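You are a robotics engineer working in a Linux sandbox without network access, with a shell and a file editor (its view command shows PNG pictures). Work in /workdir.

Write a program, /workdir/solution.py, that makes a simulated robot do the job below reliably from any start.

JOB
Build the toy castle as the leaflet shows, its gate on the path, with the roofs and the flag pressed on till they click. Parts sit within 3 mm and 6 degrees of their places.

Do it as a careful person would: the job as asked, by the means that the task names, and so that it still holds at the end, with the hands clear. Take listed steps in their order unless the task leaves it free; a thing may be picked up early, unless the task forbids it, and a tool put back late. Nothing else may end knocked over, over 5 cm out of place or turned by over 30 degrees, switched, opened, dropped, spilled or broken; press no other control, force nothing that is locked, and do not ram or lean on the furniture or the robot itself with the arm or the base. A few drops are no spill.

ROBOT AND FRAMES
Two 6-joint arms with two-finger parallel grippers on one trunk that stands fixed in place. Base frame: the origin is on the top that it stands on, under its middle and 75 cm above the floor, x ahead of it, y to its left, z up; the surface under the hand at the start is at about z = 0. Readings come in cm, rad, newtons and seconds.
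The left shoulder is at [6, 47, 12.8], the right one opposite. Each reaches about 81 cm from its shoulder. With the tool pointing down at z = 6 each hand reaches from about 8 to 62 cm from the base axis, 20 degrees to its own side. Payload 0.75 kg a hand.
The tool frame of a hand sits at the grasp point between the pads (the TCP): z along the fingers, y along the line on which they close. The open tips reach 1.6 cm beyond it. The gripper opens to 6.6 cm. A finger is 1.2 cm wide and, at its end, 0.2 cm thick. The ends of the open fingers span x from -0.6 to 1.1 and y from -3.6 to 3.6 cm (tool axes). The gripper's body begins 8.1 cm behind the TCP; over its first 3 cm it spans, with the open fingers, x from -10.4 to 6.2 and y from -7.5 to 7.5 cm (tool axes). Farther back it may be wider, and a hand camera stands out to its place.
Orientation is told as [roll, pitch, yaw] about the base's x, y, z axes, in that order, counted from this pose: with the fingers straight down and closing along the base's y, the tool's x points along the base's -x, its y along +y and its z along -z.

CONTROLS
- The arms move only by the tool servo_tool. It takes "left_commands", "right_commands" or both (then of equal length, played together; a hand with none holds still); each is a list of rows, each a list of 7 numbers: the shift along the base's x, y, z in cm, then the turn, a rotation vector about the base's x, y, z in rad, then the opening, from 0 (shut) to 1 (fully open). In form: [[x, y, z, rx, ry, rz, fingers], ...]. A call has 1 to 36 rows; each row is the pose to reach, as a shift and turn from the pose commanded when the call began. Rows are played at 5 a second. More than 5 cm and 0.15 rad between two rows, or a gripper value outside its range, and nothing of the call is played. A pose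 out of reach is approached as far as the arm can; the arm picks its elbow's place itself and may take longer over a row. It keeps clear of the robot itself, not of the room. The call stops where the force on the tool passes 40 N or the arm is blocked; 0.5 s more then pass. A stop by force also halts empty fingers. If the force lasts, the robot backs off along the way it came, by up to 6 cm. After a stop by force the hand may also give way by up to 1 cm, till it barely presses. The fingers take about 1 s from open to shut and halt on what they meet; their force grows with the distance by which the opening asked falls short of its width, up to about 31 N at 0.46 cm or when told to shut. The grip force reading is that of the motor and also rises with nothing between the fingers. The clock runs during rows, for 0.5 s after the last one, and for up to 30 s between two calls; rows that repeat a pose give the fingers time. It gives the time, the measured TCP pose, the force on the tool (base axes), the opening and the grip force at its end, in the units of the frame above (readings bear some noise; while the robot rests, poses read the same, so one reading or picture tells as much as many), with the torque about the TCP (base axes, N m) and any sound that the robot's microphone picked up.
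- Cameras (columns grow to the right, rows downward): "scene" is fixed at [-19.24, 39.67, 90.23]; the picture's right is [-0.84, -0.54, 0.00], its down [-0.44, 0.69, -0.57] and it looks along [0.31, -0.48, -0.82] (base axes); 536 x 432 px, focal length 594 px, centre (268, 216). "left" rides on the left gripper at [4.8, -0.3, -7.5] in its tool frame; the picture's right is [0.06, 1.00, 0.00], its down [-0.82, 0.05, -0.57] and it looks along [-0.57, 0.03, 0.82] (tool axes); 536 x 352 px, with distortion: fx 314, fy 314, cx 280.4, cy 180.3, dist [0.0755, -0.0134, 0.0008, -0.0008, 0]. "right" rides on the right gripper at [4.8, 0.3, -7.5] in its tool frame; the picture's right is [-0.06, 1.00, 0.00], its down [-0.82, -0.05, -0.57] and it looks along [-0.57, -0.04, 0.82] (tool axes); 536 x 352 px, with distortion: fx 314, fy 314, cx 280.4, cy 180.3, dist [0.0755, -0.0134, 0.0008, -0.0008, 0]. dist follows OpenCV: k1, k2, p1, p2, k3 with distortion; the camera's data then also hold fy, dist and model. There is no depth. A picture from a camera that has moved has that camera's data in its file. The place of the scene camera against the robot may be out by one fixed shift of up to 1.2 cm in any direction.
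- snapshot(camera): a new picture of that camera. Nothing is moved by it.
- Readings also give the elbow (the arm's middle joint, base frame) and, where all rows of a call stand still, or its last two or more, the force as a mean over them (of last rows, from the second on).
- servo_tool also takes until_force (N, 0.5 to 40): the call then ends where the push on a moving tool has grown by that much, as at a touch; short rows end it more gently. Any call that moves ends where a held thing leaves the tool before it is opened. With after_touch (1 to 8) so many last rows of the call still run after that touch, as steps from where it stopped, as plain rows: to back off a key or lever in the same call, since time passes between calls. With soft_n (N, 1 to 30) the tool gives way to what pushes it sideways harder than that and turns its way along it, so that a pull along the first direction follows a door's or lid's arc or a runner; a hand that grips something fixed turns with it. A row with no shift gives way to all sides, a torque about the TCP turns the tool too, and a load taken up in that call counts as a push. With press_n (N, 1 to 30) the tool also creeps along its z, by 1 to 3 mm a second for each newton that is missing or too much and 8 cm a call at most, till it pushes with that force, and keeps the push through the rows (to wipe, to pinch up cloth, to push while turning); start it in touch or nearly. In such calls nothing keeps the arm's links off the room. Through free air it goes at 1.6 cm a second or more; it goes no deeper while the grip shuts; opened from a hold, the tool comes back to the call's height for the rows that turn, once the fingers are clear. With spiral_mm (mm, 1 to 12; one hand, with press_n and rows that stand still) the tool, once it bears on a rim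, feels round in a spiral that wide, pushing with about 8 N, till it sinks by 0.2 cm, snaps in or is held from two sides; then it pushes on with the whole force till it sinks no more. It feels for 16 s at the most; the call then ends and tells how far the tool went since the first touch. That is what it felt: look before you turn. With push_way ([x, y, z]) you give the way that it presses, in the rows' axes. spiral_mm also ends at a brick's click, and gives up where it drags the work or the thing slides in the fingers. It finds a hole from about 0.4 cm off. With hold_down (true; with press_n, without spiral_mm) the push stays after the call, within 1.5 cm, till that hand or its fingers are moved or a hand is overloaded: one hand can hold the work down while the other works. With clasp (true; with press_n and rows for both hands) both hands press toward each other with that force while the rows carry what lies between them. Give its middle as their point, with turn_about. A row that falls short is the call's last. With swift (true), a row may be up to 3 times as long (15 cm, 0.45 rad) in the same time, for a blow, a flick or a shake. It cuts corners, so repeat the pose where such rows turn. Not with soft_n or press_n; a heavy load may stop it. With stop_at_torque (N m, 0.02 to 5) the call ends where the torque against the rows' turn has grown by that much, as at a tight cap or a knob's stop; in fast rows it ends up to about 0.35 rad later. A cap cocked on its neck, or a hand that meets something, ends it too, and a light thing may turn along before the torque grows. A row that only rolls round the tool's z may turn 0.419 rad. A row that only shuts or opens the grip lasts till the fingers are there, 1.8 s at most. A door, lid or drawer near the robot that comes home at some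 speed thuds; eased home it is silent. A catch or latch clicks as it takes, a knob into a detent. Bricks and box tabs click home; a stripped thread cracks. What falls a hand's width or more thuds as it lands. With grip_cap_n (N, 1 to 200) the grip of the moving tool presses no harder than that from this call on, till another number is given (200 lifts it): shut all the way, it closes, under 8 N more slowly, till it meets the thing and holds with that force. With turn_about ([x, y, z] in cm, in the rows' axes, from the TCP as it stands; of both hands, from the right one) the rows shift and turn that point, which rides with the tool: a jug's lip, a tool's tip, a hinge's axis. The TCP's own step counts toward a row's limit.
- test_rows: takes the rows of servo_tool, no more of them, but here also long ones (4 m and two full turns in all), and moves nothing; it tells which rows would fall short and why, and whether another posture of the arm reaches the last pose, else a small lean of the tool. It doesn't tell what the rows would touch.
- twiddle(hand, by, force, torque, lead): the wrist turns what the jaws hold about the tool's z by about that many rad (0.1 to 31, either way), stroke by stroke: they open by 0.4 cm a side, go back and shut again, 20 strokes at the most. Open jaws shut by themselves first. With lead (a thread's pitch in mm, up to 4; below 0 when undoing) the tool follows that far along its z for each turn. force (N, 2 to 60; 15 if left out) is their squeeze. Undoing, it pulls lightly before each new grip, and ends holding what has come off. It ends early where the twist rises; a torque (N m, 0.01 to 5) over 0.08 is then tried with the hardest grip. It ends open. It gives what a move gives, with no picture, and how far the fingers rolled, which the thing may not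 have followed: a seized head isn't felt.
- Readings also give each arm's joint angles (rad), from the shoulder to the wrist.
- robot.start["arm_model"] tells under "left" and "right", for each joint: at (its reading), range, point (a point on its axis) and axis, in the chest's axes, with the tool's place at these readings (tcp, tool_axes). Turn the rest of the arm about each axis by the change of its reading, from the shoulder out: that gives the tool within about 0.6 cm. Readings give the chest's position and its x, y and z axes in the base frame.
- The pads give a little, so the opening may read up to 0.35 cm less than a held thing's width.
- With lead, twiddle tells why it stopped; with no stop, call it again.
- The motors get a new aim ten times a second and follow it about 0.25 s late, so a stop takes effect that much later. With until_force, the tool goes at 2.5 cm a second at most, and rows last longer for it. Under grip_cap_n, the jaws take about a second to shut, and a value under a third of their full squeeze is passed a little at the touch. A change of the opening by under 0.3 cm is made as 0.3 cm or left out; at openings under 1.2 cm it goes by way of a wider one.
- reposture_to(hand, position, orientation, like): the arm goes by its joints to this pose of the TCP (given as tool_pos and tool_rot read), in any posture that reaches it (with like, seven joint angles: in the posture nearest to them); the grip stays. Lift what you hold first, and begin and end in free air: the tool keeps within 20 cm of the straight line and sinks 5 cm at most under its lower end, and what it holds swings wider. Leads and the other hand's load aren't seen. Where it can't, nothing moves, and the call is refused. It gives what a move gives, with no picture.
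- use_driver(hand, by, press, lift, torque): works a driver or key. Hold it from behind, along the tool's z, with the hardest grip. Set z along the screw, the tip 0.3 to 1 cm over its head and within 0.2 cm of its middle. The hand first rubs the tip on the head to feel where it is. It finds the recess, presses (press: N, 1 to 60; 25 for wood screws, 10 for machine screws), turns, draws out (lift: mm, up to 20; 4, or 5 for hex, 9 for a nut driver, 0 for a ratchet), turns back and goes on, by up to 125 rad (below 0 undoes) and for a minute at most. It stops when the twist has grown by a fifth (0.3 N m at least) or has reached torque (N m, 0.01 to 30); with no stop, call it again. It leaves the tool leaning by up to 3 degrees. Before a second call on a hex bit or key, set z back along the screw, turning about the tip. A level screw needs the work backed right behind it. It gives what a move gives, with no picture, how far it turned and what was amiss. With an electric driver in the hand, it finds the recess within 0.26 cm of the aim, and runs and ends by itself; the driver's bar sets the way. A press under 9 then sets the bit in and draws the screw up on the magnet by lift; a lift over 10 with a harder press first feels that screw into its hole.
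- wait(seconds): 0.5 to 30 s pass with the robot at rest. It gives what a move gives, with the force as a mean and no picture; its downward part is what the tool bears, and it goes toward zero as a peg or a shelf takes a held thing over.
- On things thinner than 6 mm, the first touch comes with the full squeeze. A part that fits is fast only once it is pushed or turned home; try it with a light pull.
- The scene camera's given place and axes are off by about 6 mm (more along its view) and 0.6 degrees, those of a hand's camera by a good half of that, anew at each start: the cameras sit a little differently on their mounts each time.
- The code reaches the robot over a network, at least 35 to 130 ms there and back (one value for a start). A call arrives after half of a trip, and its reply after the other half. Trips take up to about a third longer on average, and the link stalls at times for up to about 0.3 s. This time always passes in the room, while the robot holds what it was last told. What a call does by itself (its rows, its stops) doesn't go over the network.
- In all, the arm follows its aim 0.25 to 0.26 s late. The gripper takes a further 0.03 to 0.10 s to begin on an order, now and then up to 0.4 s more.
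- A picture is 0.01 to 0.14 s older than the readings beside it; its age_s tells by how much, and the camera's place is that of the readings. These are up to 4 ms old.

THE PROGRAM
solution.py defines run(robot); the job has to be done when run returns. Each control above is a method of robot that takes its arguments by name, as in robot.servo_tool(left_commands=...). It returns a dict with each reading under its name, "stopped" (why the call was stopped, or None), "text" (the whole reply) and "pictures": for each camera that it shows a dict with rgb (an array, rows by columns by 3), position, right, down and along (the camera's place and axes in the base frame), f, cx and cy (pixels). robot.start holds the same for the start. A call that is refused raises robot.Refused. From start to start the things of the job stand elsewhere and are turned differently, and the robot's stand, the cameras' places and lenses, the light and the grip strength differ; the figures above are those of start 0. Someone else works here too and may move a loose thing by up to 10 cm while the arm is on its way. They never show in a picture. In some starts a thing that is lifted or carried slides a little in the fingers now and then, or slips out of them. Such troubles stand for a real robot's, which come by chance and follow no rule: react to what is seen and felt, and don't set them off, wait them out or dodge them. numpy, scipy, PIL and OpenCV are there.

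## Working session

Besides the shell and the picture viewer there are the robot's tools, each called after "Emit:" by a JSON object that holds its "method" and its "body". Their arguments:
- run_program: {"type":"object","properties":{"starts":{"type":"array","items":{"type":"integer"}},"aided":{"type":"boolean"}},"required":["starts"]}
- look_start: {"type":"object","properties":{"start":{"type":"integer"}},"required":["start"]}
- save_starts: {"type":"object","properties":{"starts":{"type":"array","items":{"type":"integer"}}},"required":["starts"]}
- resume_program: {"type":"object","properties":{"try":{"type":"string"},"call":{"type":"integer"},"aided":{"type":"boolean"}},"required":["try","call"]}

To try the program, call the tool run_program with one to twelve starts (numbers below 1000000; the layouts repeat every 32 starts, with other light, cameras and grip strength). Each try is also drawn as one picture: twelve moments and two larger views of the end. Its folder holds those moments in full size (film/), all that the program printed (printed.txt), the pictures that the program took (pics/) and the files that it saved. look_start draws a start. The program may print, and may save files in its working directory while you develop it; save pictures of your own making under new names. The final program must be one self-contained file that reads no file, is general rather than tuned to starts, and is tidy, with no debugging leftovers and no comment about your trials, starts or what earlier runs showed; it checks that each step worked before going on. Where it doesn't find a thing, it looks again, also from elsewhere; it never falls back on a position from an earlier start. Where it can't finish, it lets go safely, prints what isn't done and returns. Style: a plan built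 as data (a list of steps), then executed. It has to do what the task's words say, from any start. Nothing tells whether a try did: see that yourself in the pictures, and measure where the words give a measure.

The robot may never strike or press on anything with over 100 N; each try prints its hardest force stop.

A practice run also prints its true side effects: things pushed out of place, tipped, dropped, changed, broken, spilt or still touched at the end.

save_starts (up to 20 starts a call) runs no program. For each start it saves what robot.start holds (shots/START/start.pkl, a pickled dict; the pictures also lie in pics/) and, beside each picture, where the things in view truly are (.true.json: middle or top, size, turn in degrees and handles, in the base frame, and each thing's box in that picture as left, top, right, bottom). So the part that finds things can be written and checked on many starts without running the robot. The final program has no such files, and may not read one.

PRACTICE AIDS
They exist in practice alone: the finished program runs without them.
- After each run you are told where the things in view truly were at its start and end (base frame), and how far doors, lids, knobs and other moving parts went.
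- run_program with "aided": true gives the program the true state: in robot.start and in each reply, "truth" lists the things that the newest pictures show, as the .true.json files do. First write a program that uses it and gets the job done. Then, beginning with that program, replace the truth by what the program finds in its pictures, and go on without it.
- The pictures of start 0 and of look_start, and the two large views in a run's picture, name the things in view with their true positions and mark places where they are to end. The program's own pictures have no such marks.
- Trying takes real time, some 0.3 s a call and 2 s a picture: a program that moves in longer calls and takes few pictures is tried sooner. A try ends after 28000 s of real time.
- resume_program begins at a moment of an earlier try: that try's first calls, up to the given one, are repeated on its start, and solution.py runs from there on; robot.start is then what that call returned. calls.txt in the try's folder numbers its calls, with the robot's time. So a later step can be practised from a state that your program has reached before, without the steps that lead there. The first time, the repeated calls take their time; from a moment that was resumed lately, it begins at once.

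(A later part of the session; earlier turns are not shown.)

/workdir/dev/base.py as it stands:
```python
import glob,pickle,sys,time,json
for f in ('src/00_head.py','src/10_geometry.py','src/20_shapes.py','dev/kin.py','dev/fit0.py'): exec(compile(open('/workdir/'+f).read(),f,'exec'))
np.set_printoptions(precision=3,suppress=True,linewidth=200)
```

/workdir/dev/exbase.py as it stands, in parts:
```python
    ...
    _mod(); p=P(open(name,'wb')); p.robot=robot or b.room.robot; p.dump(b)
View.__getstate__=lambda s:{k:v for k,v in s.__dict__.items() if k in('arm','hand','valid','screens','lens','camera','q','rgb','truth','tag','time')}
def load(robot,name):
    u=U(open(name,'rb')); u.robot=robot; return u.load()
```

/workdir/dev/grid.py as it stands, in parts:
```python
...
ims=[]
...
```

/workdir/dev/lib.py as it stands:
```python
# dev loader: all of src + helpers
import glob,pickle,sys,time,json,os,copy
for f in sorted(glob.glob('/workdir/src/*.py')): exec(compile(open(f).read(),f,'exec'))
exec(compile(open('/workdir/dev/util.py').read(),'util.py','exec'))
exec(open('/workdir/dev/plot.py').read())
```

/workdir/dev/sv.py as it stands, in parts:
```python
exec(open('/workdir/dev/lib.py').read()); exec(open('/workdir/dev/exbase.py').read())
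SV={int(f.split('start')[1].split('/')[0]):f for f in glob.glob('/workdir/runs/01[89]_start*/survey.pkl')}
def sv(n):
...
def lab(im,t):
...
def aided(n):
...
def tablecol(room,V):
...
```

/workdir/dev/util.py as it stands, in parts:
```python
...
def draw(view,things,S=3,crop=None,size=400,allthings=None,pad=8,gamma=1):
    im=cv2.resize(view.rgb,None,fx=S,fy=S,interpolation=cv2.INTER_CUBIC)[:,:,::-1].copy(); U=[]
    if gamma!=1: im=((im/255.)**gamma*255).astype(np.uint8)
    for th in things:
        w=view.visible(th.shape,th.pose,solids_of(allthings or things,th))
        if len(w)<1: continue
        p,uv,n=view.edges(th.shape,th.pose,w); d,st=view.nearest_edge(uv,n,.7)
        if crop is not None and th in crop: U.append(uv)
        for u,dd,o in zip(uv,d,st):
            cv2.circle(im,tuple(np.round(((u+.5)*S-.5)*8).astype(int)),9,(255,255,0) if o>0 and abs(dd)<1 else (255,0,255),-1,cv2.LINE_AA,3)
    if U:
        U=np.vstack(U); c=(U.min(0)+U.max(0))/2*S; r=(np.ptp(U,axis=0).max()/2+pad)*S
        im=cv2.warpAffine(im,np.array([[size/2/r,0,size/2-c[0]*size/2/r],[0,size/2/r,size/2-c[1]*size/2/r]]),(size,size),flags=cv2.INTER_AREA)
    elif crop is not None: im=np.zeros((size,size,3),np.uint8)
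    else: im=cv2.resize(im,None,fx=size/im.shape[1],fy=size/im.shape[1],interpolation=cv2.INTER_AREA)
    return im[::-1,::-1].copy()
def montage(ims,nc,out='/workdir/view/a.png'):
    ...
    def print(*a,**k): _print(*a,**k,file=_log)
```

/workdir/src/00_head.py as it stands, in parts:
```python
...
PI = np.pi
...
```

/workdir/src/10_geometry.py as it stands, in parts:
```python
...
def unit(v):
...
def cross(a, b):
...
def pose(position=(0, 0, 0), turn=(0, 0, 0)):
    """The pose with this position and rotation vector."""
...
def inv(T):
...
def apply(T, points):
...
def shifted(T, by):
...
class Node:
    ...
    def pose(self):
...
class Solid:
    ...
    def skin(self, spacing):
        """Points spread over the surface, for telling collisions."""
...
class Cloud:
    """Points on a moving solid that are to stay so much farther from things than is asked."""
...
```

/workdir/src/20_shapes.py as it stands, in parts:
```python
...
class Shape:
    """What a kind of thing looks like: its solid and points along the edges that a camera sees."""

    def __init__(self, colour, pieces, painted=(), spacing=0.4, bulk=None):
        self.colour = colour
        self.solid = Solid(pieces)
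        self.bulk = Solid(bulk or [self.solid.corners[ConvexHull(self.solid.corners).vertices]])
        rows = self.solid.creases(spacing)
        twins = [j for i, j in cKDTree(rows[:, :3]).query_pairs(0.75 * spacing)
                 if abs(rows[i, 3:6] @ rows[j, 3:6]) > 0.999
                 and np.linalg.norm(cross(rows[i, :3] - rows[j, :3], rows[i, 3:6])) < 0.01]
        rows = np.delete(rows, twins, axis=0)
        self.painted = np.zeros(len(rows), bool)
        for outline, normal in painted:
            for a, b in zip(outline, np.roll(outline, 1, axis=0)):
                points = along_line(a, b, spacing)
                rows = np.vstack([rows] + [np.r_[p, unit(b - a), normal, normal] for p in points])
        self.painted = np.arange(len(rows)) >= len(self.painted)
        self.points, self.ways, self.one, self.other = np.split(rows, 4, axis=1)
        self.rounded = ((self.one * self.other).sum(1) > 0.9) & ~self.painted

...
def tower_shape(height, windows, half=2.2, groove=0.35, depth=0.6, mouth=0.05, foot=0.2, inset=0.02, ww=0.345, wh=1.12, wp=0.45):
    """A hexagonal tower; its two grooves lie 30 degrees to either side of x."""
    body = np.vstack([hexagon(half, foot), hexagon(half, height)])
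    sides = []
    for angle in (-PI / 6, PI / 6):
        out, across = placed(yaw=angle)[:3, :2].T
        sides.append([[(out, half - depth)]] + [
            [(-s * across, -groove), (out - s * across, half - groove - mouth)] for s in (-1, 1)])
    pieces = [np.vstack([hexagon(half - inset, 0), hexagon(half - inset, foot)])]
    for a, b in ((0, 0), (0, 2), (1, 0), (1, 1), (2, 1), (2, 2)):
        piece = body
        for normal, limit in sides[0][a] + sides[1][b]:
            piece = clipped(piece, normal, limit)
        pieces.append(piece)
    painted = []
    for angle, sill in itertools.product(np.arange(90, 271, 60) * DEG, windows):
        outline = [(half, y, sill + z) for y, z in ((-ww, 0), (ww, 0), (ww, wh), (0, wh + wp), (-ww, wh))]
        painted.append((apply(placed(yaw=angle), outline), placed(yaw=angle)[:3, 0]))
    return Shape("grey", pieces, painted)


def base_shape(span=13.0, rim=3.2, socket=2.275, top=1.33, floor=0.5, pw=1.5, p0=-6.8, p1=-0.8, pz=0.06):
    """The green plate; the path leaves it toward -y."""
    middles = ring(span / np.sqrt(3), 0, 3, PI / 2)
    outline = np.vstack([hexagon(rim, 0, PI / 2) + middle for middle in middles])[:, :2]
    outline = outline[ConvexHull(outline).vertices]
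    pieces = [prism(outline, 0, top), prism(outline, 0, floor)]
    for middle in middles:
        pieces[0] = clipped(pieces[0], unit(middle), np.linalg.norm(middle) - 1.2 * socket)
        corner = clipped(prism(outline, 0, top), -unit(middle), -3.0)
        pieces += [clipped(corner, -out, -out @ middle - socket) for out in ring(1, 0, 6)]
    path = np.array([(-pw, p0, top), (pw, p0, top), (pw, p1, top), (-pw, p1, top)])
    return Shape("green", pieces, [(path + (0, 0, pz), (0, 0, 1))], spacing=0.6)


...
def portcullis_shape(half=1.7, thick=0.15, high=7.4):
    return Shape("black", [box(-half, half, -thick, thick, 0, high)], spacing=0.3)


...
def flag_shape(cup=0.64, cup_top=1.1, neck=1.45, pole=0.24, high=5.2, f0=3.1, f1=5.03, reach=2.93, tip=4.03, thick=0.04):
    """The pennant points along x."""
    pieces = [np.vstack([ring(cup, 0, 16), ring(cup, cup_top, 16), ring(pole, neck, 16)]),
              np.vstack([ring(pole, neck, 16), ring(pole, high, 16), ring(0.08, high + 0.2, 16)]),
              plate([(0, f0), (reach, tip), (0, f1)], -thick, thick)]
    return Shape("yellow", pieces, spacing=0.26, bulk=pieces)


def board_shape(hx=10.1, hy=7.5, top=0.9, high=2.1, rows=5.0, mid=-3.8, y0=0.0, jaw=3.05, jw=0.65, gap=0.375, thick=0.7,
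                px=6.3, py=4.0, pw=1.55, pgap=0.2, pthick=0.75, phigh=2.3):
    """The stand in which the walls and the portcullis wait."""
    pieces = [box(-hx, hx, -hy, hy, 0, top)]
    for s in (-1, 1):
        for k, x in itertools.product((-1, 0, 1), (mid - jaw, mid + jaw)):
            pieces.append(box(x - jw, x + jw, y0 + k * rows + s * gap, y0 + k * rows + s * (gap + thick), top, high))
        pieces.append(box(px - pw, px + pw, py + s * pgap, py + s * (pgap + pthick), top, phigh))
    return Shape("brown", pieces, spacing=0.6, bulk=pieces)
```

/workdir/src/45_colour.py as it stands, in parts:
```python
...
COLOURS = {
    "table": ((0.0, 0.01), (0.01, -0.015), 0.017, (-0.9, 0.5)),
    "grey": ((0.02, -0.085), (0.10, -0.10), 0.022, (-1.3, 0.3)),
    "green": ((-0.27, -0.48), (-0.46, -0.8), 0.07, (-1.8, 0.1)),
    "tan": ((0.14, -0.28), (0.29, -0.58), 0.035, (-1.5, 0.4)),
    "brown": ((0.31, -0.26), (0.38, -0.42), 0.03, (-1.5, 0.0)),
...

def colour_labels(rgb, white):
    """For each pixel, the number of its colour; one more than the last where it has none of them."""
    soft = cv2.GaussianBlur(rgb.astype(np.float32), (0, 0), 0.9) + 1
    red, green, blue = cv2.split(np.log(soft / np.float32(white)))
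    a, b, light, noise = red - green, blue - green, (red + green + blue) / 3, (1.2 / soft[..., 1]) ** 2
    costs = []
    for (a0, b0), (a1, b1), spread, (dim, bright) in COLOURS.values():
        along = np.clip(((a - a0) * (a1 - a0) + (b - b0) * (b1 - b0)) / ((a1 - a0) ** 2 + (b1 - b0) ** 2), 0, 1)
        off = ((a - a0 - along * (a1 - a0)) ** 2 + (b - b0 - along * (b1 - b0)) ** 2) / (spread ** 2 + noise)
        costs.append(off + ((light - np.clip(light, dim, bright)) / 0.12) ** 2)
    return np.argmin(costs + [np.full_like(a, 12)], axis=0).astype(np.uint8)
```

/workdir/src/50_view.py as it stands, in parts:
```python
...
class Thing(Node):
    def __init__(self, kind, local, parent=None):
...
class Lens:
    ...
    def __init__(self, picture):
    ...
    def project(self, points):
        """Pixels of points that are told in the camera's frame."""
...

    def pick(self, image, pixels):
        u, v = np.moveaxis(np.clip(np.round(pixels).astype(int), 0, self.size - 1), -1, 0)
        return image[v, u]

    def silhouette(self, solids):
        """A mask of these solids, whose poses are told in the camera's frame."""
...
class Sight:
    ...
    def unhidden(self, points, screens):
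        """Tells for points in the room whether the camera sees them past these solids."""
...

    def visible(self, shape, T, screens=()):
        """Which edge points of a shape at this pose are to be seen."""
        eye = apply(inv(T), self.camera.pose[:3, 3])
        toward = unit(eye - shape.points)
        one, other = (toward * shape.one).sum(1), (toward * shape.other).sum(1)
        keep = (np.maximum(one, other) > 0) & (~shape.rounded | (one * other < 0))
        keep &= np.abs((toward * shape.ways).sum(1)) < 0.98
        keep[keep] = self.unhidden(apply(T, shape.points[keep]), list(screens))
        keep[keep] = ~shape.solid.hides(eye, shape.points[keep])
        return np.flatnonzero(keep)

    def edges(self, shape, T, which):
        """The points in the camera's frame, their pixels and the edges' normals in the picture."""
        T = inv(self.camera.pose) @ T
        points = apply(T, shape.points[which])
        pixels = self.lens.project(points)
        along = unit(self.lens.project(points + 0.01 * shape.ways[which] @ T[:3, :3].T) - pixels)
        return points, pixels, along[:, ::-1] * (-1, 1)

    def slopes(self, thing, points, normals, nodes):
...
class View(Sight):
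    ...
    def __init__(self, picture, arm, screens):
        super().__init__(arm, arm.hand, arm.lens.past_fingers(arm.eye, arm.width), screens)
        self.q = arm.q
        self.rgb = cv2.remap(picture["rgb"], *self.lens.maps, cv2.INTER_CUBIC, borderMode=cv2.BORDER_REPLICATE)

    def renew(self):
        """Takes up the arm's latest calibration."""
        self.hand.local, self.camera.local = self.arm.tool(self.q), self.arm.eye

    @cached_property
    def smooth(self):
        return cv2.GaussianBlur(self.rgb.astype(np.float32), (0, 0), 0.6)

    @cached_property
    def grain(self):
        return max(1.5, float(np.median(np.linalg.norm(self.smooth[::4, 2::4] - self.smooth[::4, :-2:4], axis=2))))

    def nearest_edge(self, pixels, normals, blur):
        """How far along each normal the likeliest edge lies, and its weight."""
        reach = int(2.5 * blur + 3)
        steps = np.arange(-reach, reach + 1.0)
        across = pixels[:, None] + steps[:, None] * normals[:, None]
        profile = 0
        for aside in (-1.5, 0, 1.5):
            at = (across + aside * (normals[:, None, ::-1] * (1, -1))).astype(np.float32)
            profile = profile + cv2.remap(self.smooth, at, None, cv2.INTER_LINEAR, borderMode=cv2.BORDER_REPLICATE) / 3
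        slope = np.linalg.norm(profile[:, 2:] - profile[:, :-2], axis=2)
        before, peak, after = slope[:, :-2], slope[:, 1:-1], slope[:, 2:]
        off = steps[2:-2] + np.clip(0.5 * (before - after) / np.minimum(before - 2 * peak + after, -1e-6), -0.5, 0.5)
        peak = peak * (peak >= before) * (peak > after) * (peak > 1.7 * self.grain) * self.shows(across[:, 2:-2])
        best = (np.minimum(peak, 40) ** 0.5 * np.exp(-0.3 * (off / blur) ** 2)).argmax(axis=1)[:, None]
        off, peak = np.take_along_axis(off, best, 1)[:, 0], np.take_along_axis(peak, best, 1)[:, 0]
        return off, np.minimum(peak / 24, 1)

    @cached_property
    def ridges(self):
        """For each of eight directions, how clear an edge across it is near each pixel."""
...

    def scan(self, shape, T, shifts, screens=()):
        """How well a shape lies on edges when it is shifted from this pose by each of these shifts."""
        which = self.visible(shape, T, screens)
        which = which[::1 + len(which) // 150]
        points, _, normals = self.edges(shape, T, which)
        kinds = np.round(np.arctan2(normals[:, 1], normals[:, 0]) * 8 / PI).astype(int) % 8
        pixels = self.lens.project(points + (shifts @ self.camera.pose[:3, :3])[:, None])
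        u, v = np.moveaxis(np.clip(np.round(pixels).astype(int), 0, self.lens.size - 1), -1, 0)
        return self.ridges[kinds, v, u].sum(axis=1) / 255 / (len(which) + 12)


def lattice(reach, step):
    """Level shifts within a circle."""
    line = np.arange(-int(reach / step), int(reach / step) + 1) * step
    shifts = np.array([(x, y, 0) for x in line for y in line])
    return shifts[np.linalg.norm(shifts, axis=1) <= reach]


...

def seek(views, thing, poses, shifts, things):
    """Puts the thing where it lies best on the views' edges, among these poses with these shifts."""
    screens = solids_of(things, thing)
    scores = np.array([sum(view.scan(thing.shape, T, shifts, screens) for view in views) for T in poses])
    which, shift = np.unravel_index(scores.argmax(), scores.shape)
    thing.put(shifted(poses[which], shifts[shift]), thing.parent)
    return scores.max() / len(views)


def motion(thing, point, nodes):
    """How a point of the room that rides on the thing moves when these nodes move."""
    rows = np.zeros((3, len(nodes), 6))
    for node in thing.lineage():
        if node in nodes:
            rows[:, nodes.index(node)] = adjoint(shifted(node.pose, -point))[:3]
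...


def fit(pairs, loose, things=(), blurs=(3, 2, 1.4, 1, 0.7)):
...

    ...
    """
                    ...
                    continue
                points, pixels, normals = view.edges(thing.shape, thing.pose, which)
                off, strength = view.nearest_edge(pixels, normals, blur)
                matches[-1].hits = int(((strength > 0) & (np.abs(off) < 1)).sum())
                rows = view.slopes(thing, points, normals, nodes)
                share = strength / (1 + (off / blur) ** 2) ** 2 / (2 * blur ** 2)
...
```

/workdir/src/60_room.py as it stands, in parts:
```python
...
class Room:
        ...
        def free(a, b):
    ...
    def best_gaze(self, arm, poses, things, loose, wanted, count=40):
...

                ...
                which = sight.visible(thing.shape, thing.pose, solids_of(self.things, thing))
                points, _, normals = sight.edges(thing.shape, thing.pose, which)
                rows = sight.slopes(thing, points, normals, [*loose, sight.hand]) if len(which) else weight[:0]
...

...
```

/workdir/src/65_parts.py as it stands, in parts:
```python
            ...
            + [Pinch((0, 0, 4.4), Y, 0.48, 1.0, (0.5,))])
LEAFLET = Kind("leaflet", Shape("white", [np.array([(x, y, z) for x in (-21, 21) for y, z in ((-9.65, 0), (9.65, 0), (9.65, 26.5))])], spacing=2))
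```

View /workdir/view/a.png

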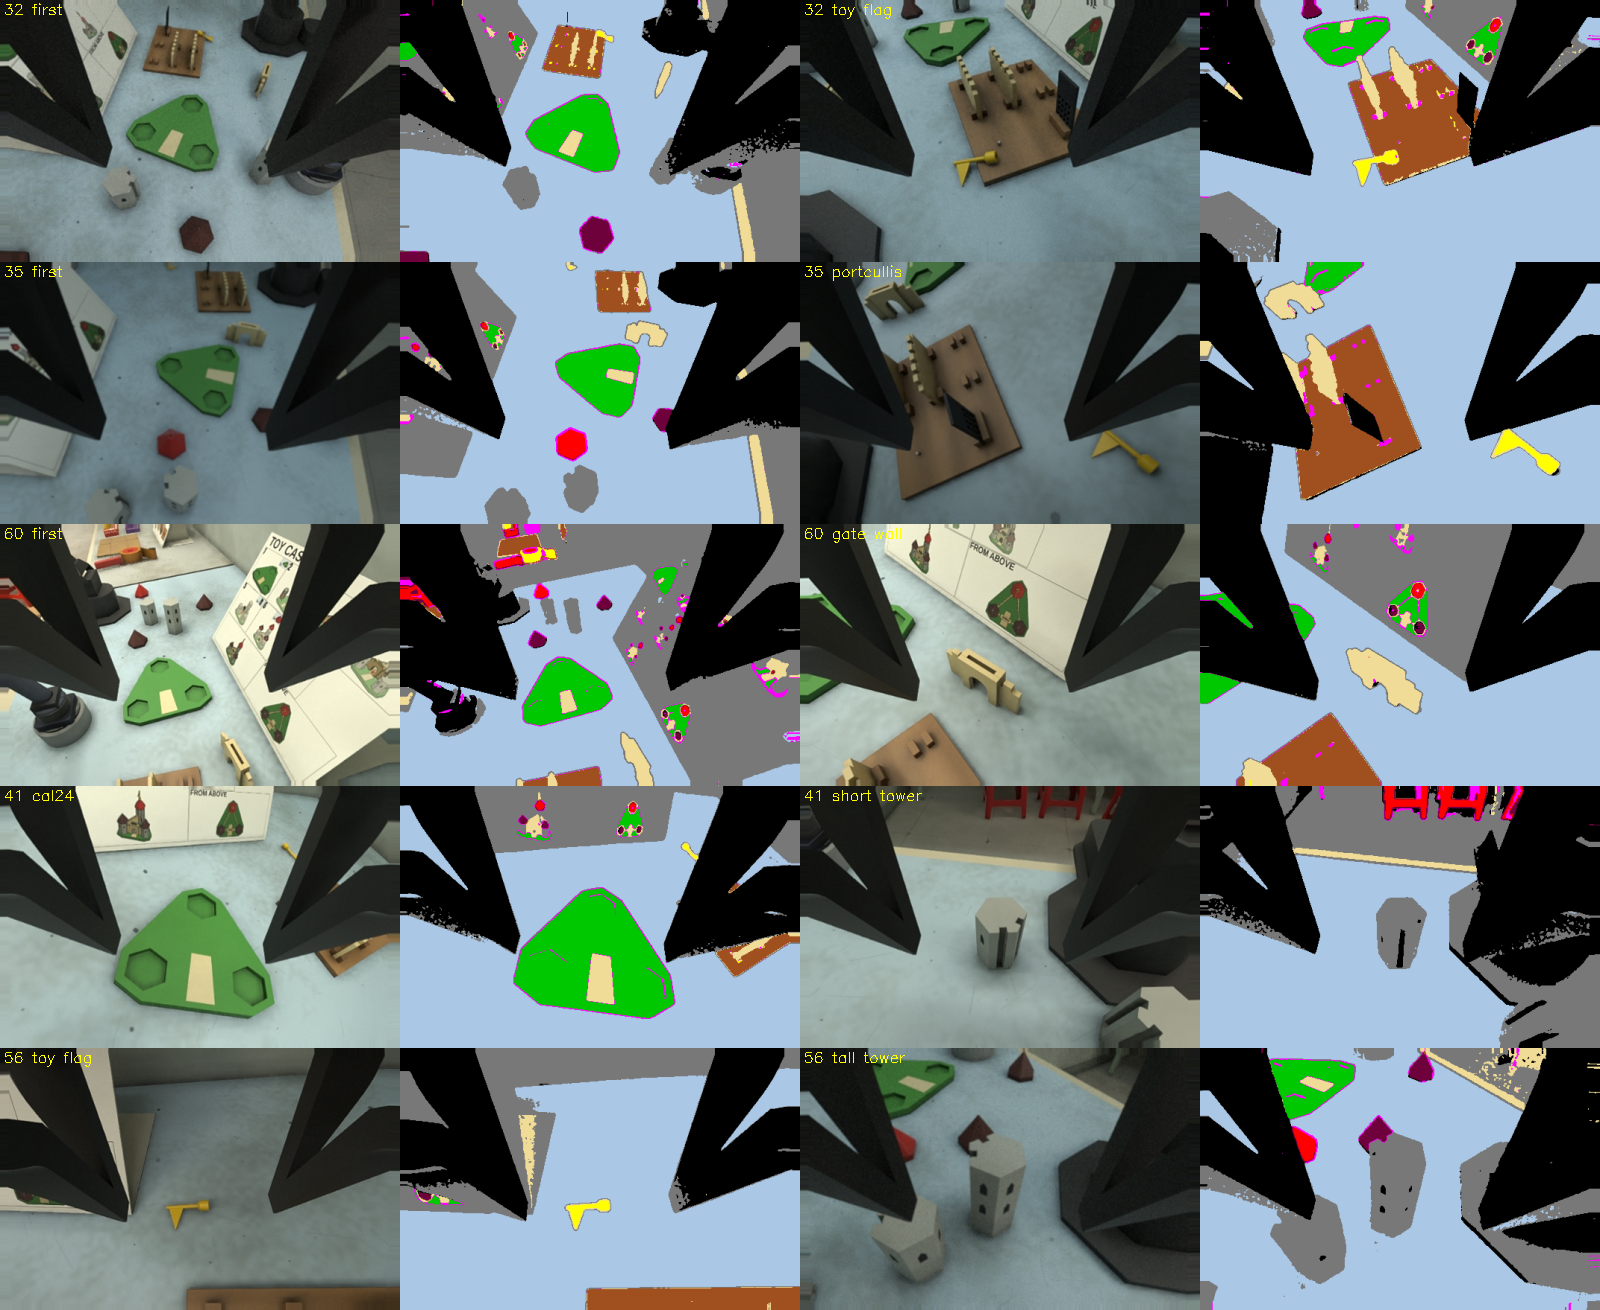

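```bash
cd /workdir
python3 - <<'E'
import re
s=open('src/45_colour.py').read()
i=s.index('def colour_labels')
s=s[:i]+'''def colour_bits(rgb, white):
    """For each pixel, one bit for each colour that it may be."""
    soft = cv2.GaussianBlur(rgb.astype(np.float32), (0, 0), 0.9) + 1
    red, green, blue = cv2.split(np.log(soft / np.float32(white)))
    a, b, light, noise = red - green, blue - green, (red + green + blue) / 3, (1.2 / soft[..., 1]) ** 2
    costs = []
    for (a0, b0), (a1, b1), spread, (dim, bright) in COLOURS.values():
        along = np.clip(((a - a0) * (a1 - a0) + (b - b0) * (b1 - b0)) / ((a1 - a0) ** 2 + (b1 - b0) ** 2), 0, 1)
        off = ((a - a0 - along * (a1 - a0)) ** 2 + (b - b0 - along * (b1 - b0)) ** 2) / (spread ** 2 + noise)
        costs.append(off + ((light - np.clip(light, dim, bright)) / 0.15) ** 2)
    limit = np.minimum(np.min(costs, axis=0) + 2, 14)
    return sum((cost < limit).astype(np.uint16) << k for k, cost in enumerate(costs))
'''
open('src/45_colour.py','w').write(s)

s=open('src/50_view.py').read()
s=s.replace('''        keep &= np.abs((toward * shape.ways).sum(1)) < 0.98
''','''        keep &= np.abs((toward * shape.ways).sum(1)) < 0.98
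        apart = shape.spacing * self.lens.f / np.linalg.norm(eye - shape.solid.middle)
        keep &= np.arange(len(keep)) % max(1, int(pitch / apart + 0.5)) == 0
''').replace('def visible(self, shape, T, screens=()):\n        """Which edge points of a shape at this pose are to be seen."""',
'def visible(self, shape, T, screens=(), pitch=4.0):\n        """Which edge points of a shape at this pose are to be seen, about so many pixels apart."""')
s=s.replace('''        keep[keep] = self.unhidden(apply(T, shape.points[keep]), list(screens))
''','''        if screens is not None:
            keep[keep] = self.unhidden(apply(T, shape.points[keep]), list(screens))
''')
s=s.replace('''        """The points in the camera's frame, their pixels and the edges' normals in the picture."""
        T = inv(self.camera.pose) @ T
        points = apply(T, shape.points[which])
        pixels = self.lens.project(points)
        along = unit(self.lens.project(points + 0.01 * shape.ways[which] @ T[:3, :3].T) - pixels)
        return points, pixels, along[:, ::-1] * (-1, 1)
''','''        """The points in the camera's frame, their pixels, the edges' outward normals in the picture,
        and which of them are outline."""
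        T = inv(self.camera.pose) @ T
        points = apply(T, shape.points[which])
        ways, one, other = (vectors[which] @ T[:3, :3].T for vectors in (shape.ways, shape.one, shape.other))
        out = cross(points, ways)
        out *= np.where((out * (one + other)).sum(1, keepdims=True) < 0, -1, 1)
        outline = (points * one).sum(1) * (points * other).sum(1) < 0
        return points, self.lens.project(points), unit(out[:, :2]), outline
''')
s=s.replace('''    def nearest_edge(self, pixels, normals, blur):
        """How far along each normal the likeliest edge lies, and its weight."""
        reach = int(2.5 * blur + 3)
''','''    @cached_property
    def bits(self):
        return colour_bits(self.rgb, self.arm.white)

    def tinted(self, *colours):
        """A mask of the pixels that may have one of these colours."""
        return (self.bits & sum(1 << list(COLOURS).index(colour) for colour in colours) > 0).astype(np.uint8)

    def tint(self, colour):
        """How much of this colour lies about each pixel, from 0 to 255."""
        if colour not in self.tints:
            self.tints[colour] = cv2.GaussianBlur(255 * self.tinted(colour), (0, 0), 1.0)
        return self.tints[colour]

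    def nearest_edge(self, pixels, normals, outline, colour, blur):
        """How far along each normal the likeliest edge of a thing of this colour lies, and its weight."""
        reach = int(2.5 * blur + 3)
''')
s=s.replace('''        best = (np.minimum(peak, 40) ** 0.5 * np.exp(-0.3 * (off / blur) ** 2)).argmax(axis=1)[:, None]
        off, peak = np.take_along_axis(off, best, 1)[:, 0], np.take_along_axis(peak, best, 1)[:, 0]
        return off, np.minimum(peak / 24, 1)
''','''        tint = self.lens.pick(self.tint(colour), across) / 255
        inner, outer = tint[:, :-4], tint[:, 4:]
        own = np.clip(2 * np.where(outline[:, None], inner, np.maximum(inner, outer)), 0.03, 1)
        merit = np.minimum(peak, 40) ** 0.5 * own * (1 - 0.5 * outer * outline[:, None])
        best = (merit * np.exp(-0.3 * (off / blur) ** 2)).argmax(axis=1)[:, None]
        off, peak, own = (np.take_along_axis(values, best, 1)[:, 0] for values in (off, peak, own))
        return off, np.minimum(peak / 24, 1) * own
''')
s=s.replace("        self.q = arm.q\n        self.rgb","        self.q, self.tints = arm.q, {}\n        self.rgb")
i=s.index('    def scan(self'); j=s.index('def lattice')
s=s[:i]+'''    def covered(self, solids):
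        """A mask of the pixels in which these solids of the room lie."""
        back = inv(self.camera.pose)
        return self.lens.silhouette([(solid, back @ T) for solid, T in solids])

    def open_toward(self, point, things):
        """A mask of the pixels in which none of these things can hide what is about this point."""
        eye = self.camera.pose[:3, 3]
        nearer = [thing for thing in things if thing.shape.hides and np.linalg.norm(
            apply(thing.pose, thing.shape.solid.middle) - eye) < np.linalg.norm(point - eye) + 1]
        return self.valid & ~self.covered(self.screens + [(thing.shape.bulk, thing.pose) for thing in nearer])

    def scan(self, shape, T, shifts, free):
        """For a shape shifted from this pose by each of these shifts: how many of its edge points lie on
        edges, how many are in free pixels, and the same for its body and its colour."""
        which = self.visible(shape, T, None, 6.0)
        which = which[::1 + len(which) // 150]
        points, _, normals, outline = self.edges(shape, T, which)
        kinds = np.round(np.arctan2(normals[:, 1], normals[:, 0]) * 8 / PI).astype(int) % 8
        moves, tint = (shifts @ self.camera.pose[:3, :3])[:, None], self.tint(shape.colour)
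        pixels = self.lens.project(points + moves)
        u, v = self.lens.indices(pixels)
        own = np.minimum(self.lens.pick(tint, pixels - 2.5 * normals * outline[:, None]) / 128, 1)
        body = self.lens.project(apply(inv(self.camera.pose) @ T, shape.body) + moves)
        shown = self.lens.pick(free, body)
        return np.array([(self.ridges[kinds, v, u] / 255 * own * free[v, u]).sum(1), free[v, u].sum(1),
                         (self.lens.pick(tint, body) / 255 * shown).sum(1), shown.sum(1)])


'''+s[j:]
s=s.replace('''    def pick(self, image, pixels):
        u, v = np.moveaxis(np.clip(np.round(pixels).astype(int), 0, self.size - 1), -1, 0)
        return image[v, u]
''','''    def indices(self, pixels):
        return [np.clip(pixels[..., k] + 0.5, 0, self.size[k] - 1).astype(np.intp) for k in (0, 1)]

    def pick(self, image, pixels):
        u, v = self.indices(pixels)
        return image[v, u]
''')
i=s.index('def seek('); j=s.index('def motion(')
s=s[:i]+'''def seek(views, shape, poses, shifts, things):
    """Each of these poses with the shift at which the shape suits the views best, and how well; the best first."""
    point = apply(poses[0], shape.solid.middle)
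    masks, found = [view.open_toward(point, things) for view in views], []
    for T in poses:
        hits, edges, filled, body = sum(view.scan(shape, T, shifts, free) for view, free in zip(views, masks))
        scores = hits / (edges + 0.2 * edges.max() + 10) * (filled / (body + 3)) ** 1.5
        found.append((scores.max(), shifted(T, shifts[scores.argmax()])))
    return sorted(found, key=lambda entry: -entry[0])


'''+s[j:]
s=s.replace('''                points, pixels, normals = view.edges(thing.shape, thing.pose, which)
                off, strength = view.nearest_edge(pixels, normals, blur)
                matches[-1].hits = int(((strength > 0) & (np.abs(off) < 1)).sum())
''','''                points, pixels, normals, outline = view.edges(thing.shape, thing.pose, which)
                off, strength = view.nearest_edge(pixels, normals, outline, thing.shape.colour, blur)
                matches[-1].hits = int(((strength > 0.08) & (np.abs(off) < 1)).sum())
''')
open('src/50_view.py','w').write(s)
s=open('src/60_room.py').read()
s=s.replace("points, _, normals = sight.edges(","points, _, normals, _ = sight.edges(")
open('src/60_room.py','w').write(s)
s=open('dev/util.py').read()
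s=s.replace("p,uv,n=view.edges(th.shape,th.pose,w); d,st=view.nearest_edge(uv,n,.7)","p,uv,n,ol=view.edges(th.shape,th.pose,w); d,st=view.nearest_edge(uv,n,ol,th.shape.colour,.7)").replace("if o>0 and","if o>.08 and")
open('dev/util.py','w').write(s)
s=open('dev/exbase.py').read()
s=s.replace("View.__getstate__=lambda s:{k:v for k,v in s.__dict__.items() if k in('arm','hand','valid','screens','lens','camera','q','rgb','truth','tag','time')}",
"View.__getstate__=lambda s:{k:v for k,v in s.__dict__.items() if k in('arm','hand','valid','screens','lens','camera','q','rgb','truth','tag','time')}\nView.__setstate__=lambda s,d:s.__dict__.update(d,tints={})")
open('dev/exbase.py','w').write(s)

s=open('src/20_shapes.py').read()
s=s.replace('''    def __init__(self, colour, pieces, painted=(), spacing=0.4, bulk=None):
        self.colour = colour
''','''    def __init__(self, colour, pieces, painted=(), spacing=0.25, bulk=None, hides=True):
        self.colour, self.spacing, self.hides = colour, spacing, hides
''')
s=s.replace('''    @cached_property
    def cloud(self):
        return Cloud(self.bulk.skin(0.8))
''','''    @cached_property
    def cloud(self):
        return Cloud(self.bulk.skin(0.8))

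    @cached_property
    def body(self):
        """Points spread through the solid."""
        random, pieces = np.random.default_rng(0), self.solid.pieces
        areas = np.array([ConvexHull(piece).area for piece in pieces])
        return np.array([random.dirichlet(np.full(len(pieces[k]), 2 / len(pieces[k]))) @ pieces[k]
                         for k in random.choice(len(pieces), 60, p=areas / areas.sum())])
''')
s=s.replace('(0, 0, 1))], spacing=0.6)','(0, 0, 1))], spacing=0.35, hides=False)').replace('spacing=0.6, bulk=pieces)','spacing=0.35, bulk=pieces, hides=False)')
s=s.replace('0, high)], spacing=0.3)','0, high)], spacing=0.15)').replace('spacing=0.26, bulk=pieces','spacing=0.15, bulk=pieces')
open('src/20_shapes.py','w').write(s)
s=open('src/65_parts.py').read()
s=s.replace('Shape("white"','Shape("grey"')
open('src/65_parts.py','w').write(s)
E
cat > dev/t26.py <<'E'
exec(open('/workdir/dev/sv.py').read())
ims=[]
for n in (0,32,33,35,41,46,47,51,56,60):
    room,V,S,TR=aided(n); tablecol(room,V)
    L=[t for t in room.things if t.kind is LEAFLET][0]; tr=[t for t in TR if t['name']=='leaflet'][0]
    if n==0: print(tr)
    c=sorted(V,key=lambda v:-len(v.visible(L.shape,L.pose)))
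    if n in (0,33,41,56):
        for v in c[:3]: ims.append(draw(v,[L],2,None,530))
montage(ims,3)
E
python3 dev/t26.py
```

```text
{'name': 'leaflet', 'centre': [54.9, -13.1, 13.3], 'size': [42.0, 19.3, 26.5], 'yaw': -86.0, 'tilt': 0, 'foot_top_z': [0.0, 26.5]}
```

View /workdir/view/a.png

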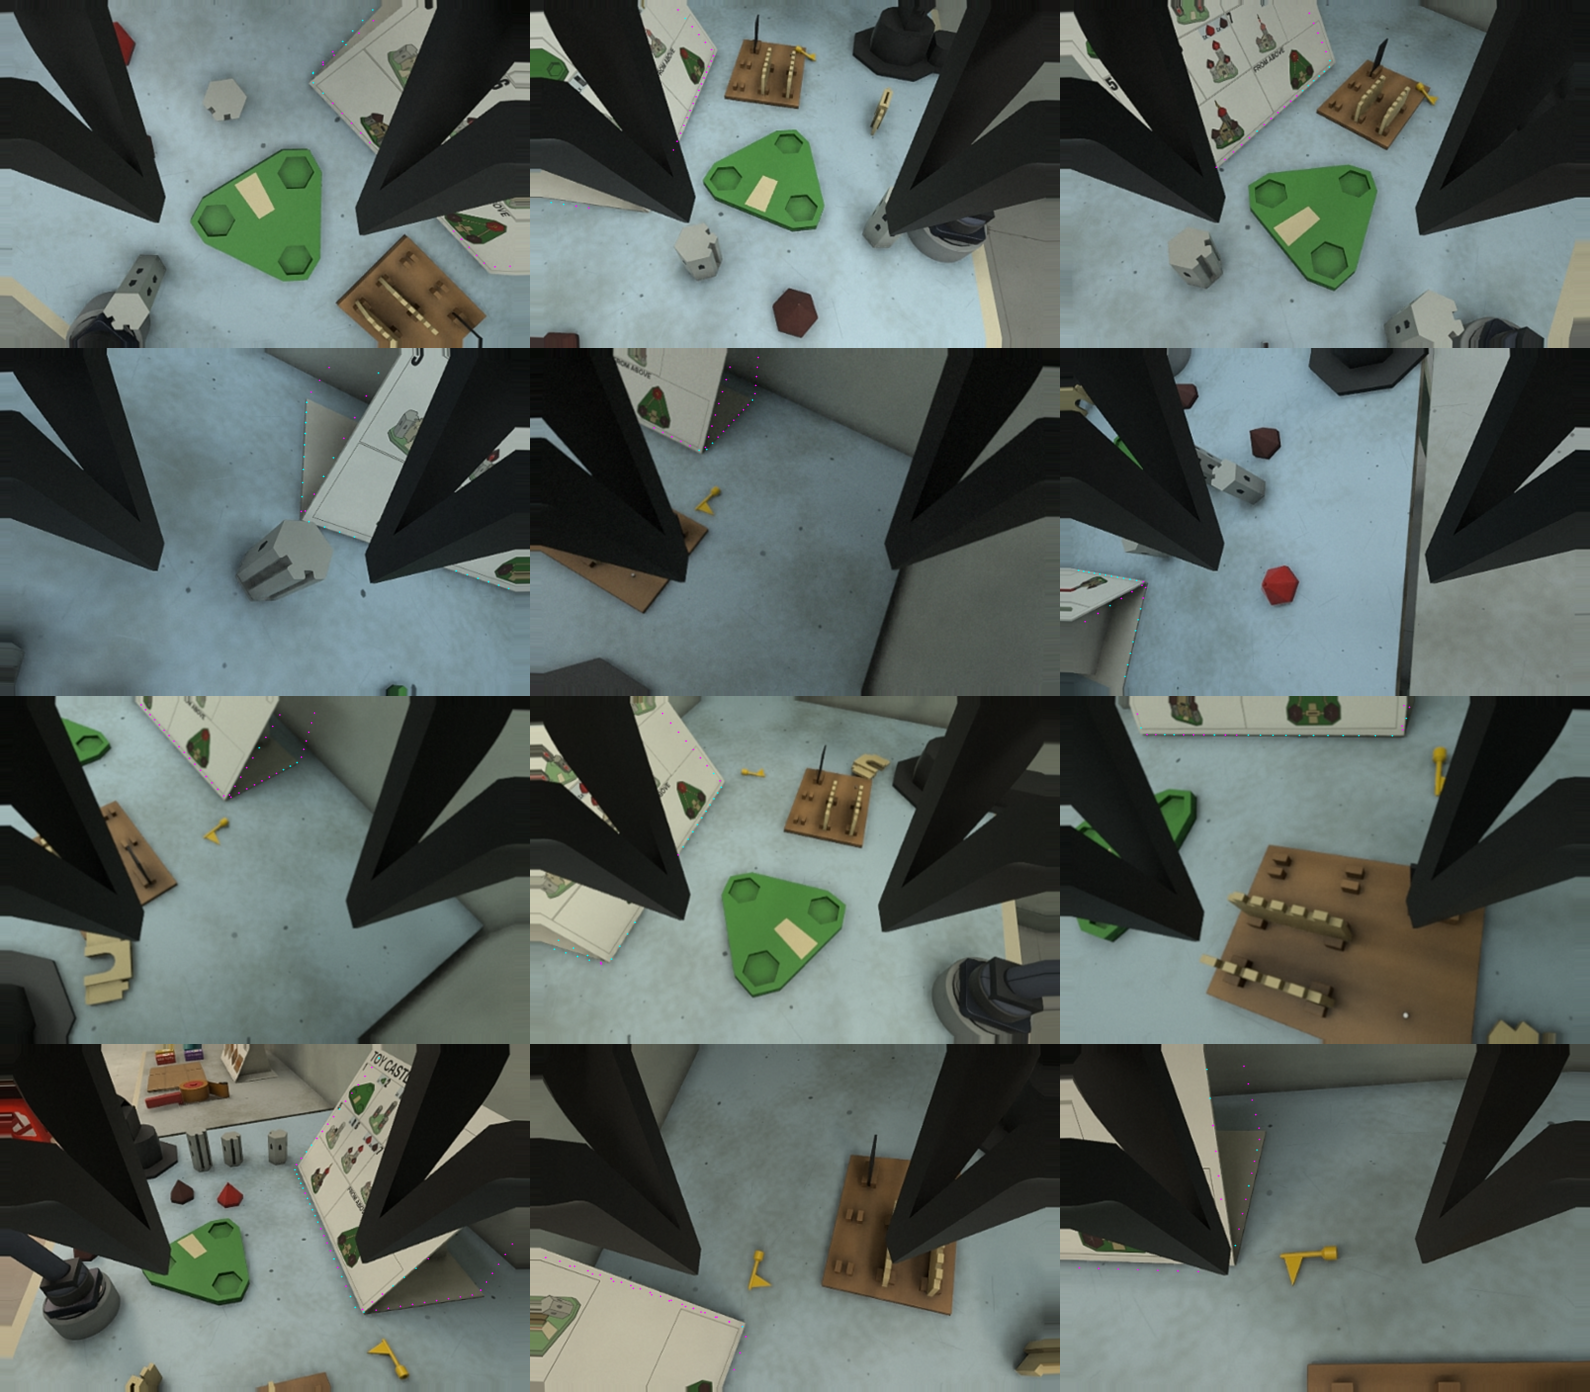

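```bash
cd /workdir; ls runs/019_start40 runs/019_start40/film; tail -3 runs/019_start40/calls.txt | cut -c1-300; tail -3 runs/019_start43/calls.txt | cut -c1-300; python3 dev/grid.py view/a.png 3 1 $(ls runs/019_start40/film/* | tail -2) $(ls runs/019_start43/film/* | tail -2) $(ls runs/019_start52/film/* | tail -2)
```

```text
runs/019_start40:
calls.txt
film
film.png
log.txt
pics
printed.txt
solution.py

runs/019_start40/film:
00_0s.png
01_7s.png
02_25s.png
03_30s.png
04_37s.png
05_50s.png
06_57s.png
07_74s.png
08_79s.png
09_84s.png
10_96s.png
11_96s.png
42 89.6 s servo_tool
43 89.7 s snapshot
44 96.0 s servo_tool
42 86.5 s servo_tool
43 86.5 s snapshot
44 92.7 s servo_tool
```

View /workdir/view/a.png

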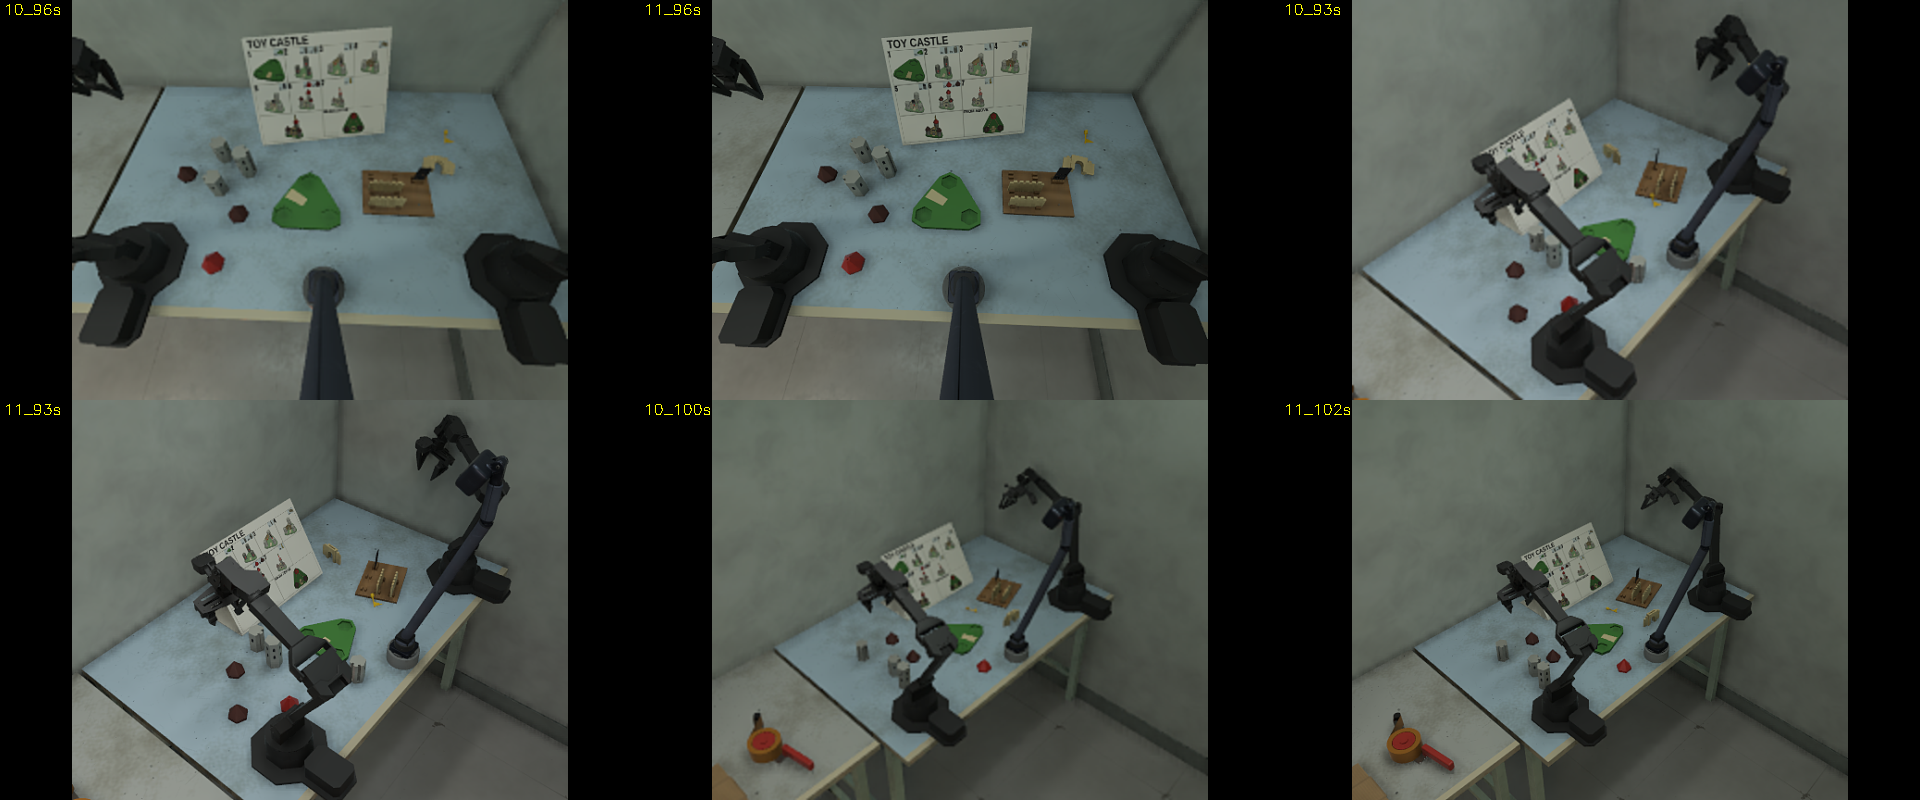

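```bash
cd /workdir; cat > dev/t27.py <<'E'
exec(open('/workdir/dev/sv.py').read())
ims=[]; xs=np.arange(90,-25,-.5); ys=np.arange(80,-80,-.5); G=np.stack(np.broadcast_arrays(xs[:,None],ys[None],0.),-1)
for n in sorted(SV):
    room,V,S,TR=sv(n); tablecol(room,V); acc=np.zeros(G.shape[:2]+(3,)); tb=np.zeros(G.shape[:2]); cnt=np.zeros(G.shape[:2])+1e-3
    for v in V:
        ok=v.unhidden(G.reshape(-1,3),[]).reshape(G.shape[:2]); px=v.pixels(G)
        acc+=v.lens.pick(v.rgb,px)*ok[...,None]; cnt+=ok; tb+=v.lens.pick(v.tinted('table'),px)*ok
    im=(acc/cnt[...,None]).astype(np.uint8)[...,::-1].copy(); f=tb/cnt; seen=cnt>.5
    m=(f>.6)&seen
    col=m[(xs>20)&(xs<60)].sum(0)/(seen[(xs>20)&(xs<60)].sum(0)+1); row=m[:,(abs(ys)>25)&(abs(ys)<52)].sum(1)/(seen[:,(abs(ys)>25)&(abs(ys)<52)].sum(1)+1)
    print(n,'y',ys[col>.4].min(),ys[col>.4].max(),'x',xs[row>.25].min(),xs[row>.25].max(),[a.chain.root[:3,3].round(1) for a in room.arms])
    ims.append(lab(im,n))
montage(ims,5)
E
python3 dev/t27.py
```

```text
0 y -74.0 54.0 x -5.5 74.5 [array([ 6. , 47. , 12.8]), array([  6. , -47. ,  12.8])]
32 y -74.0 54.5 x -5.5 75.0 [array([ 6. , 47. , 12.8]), array([  6. , -47. ,  12.8])]
33 y -73.0 55.0 x -5.5 74.5 [array([ 6. , 47. , 12.8]), array([  6. , -47. ,  12.8])]
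35 y -73.5 55.0 x -5.0 75.5 [array([ 6. , 47. , 12.8]), array([  6. , -47. ,  12.8])]
41 y -73.5 54.5 x -5.0 75.0 [array([ 6. , 47. , 12.8]), array([  6. , -47. ,  12.8])]
46 y -69.0 59.5 x -5.0 74.5 [array([ 6. , 47. , 12.8]), array([  6. , -47. ,  12.8])]
47 y -63.5 65.0 x -4.5 76.0 [array([ 6. , 47. , 12.8]), array([  6. , -47. ,  12.8])]
51 y -73.5 55.0 x -6.0 73.5 [array([ 6. , 47. , 12.8]), array([  6. , -47. ,  12.8])]
56 y -69.0 59.5 x -9.5 70.5 [array([ 6. , 47. , 12.8]), array([  6. , -47. ,  12.8])]
60 y -63.5 65.5 x -14.5 65.0 [array([ 6. , 47. , 12.8]), array([  6. , -47. ,  12.8])]
```

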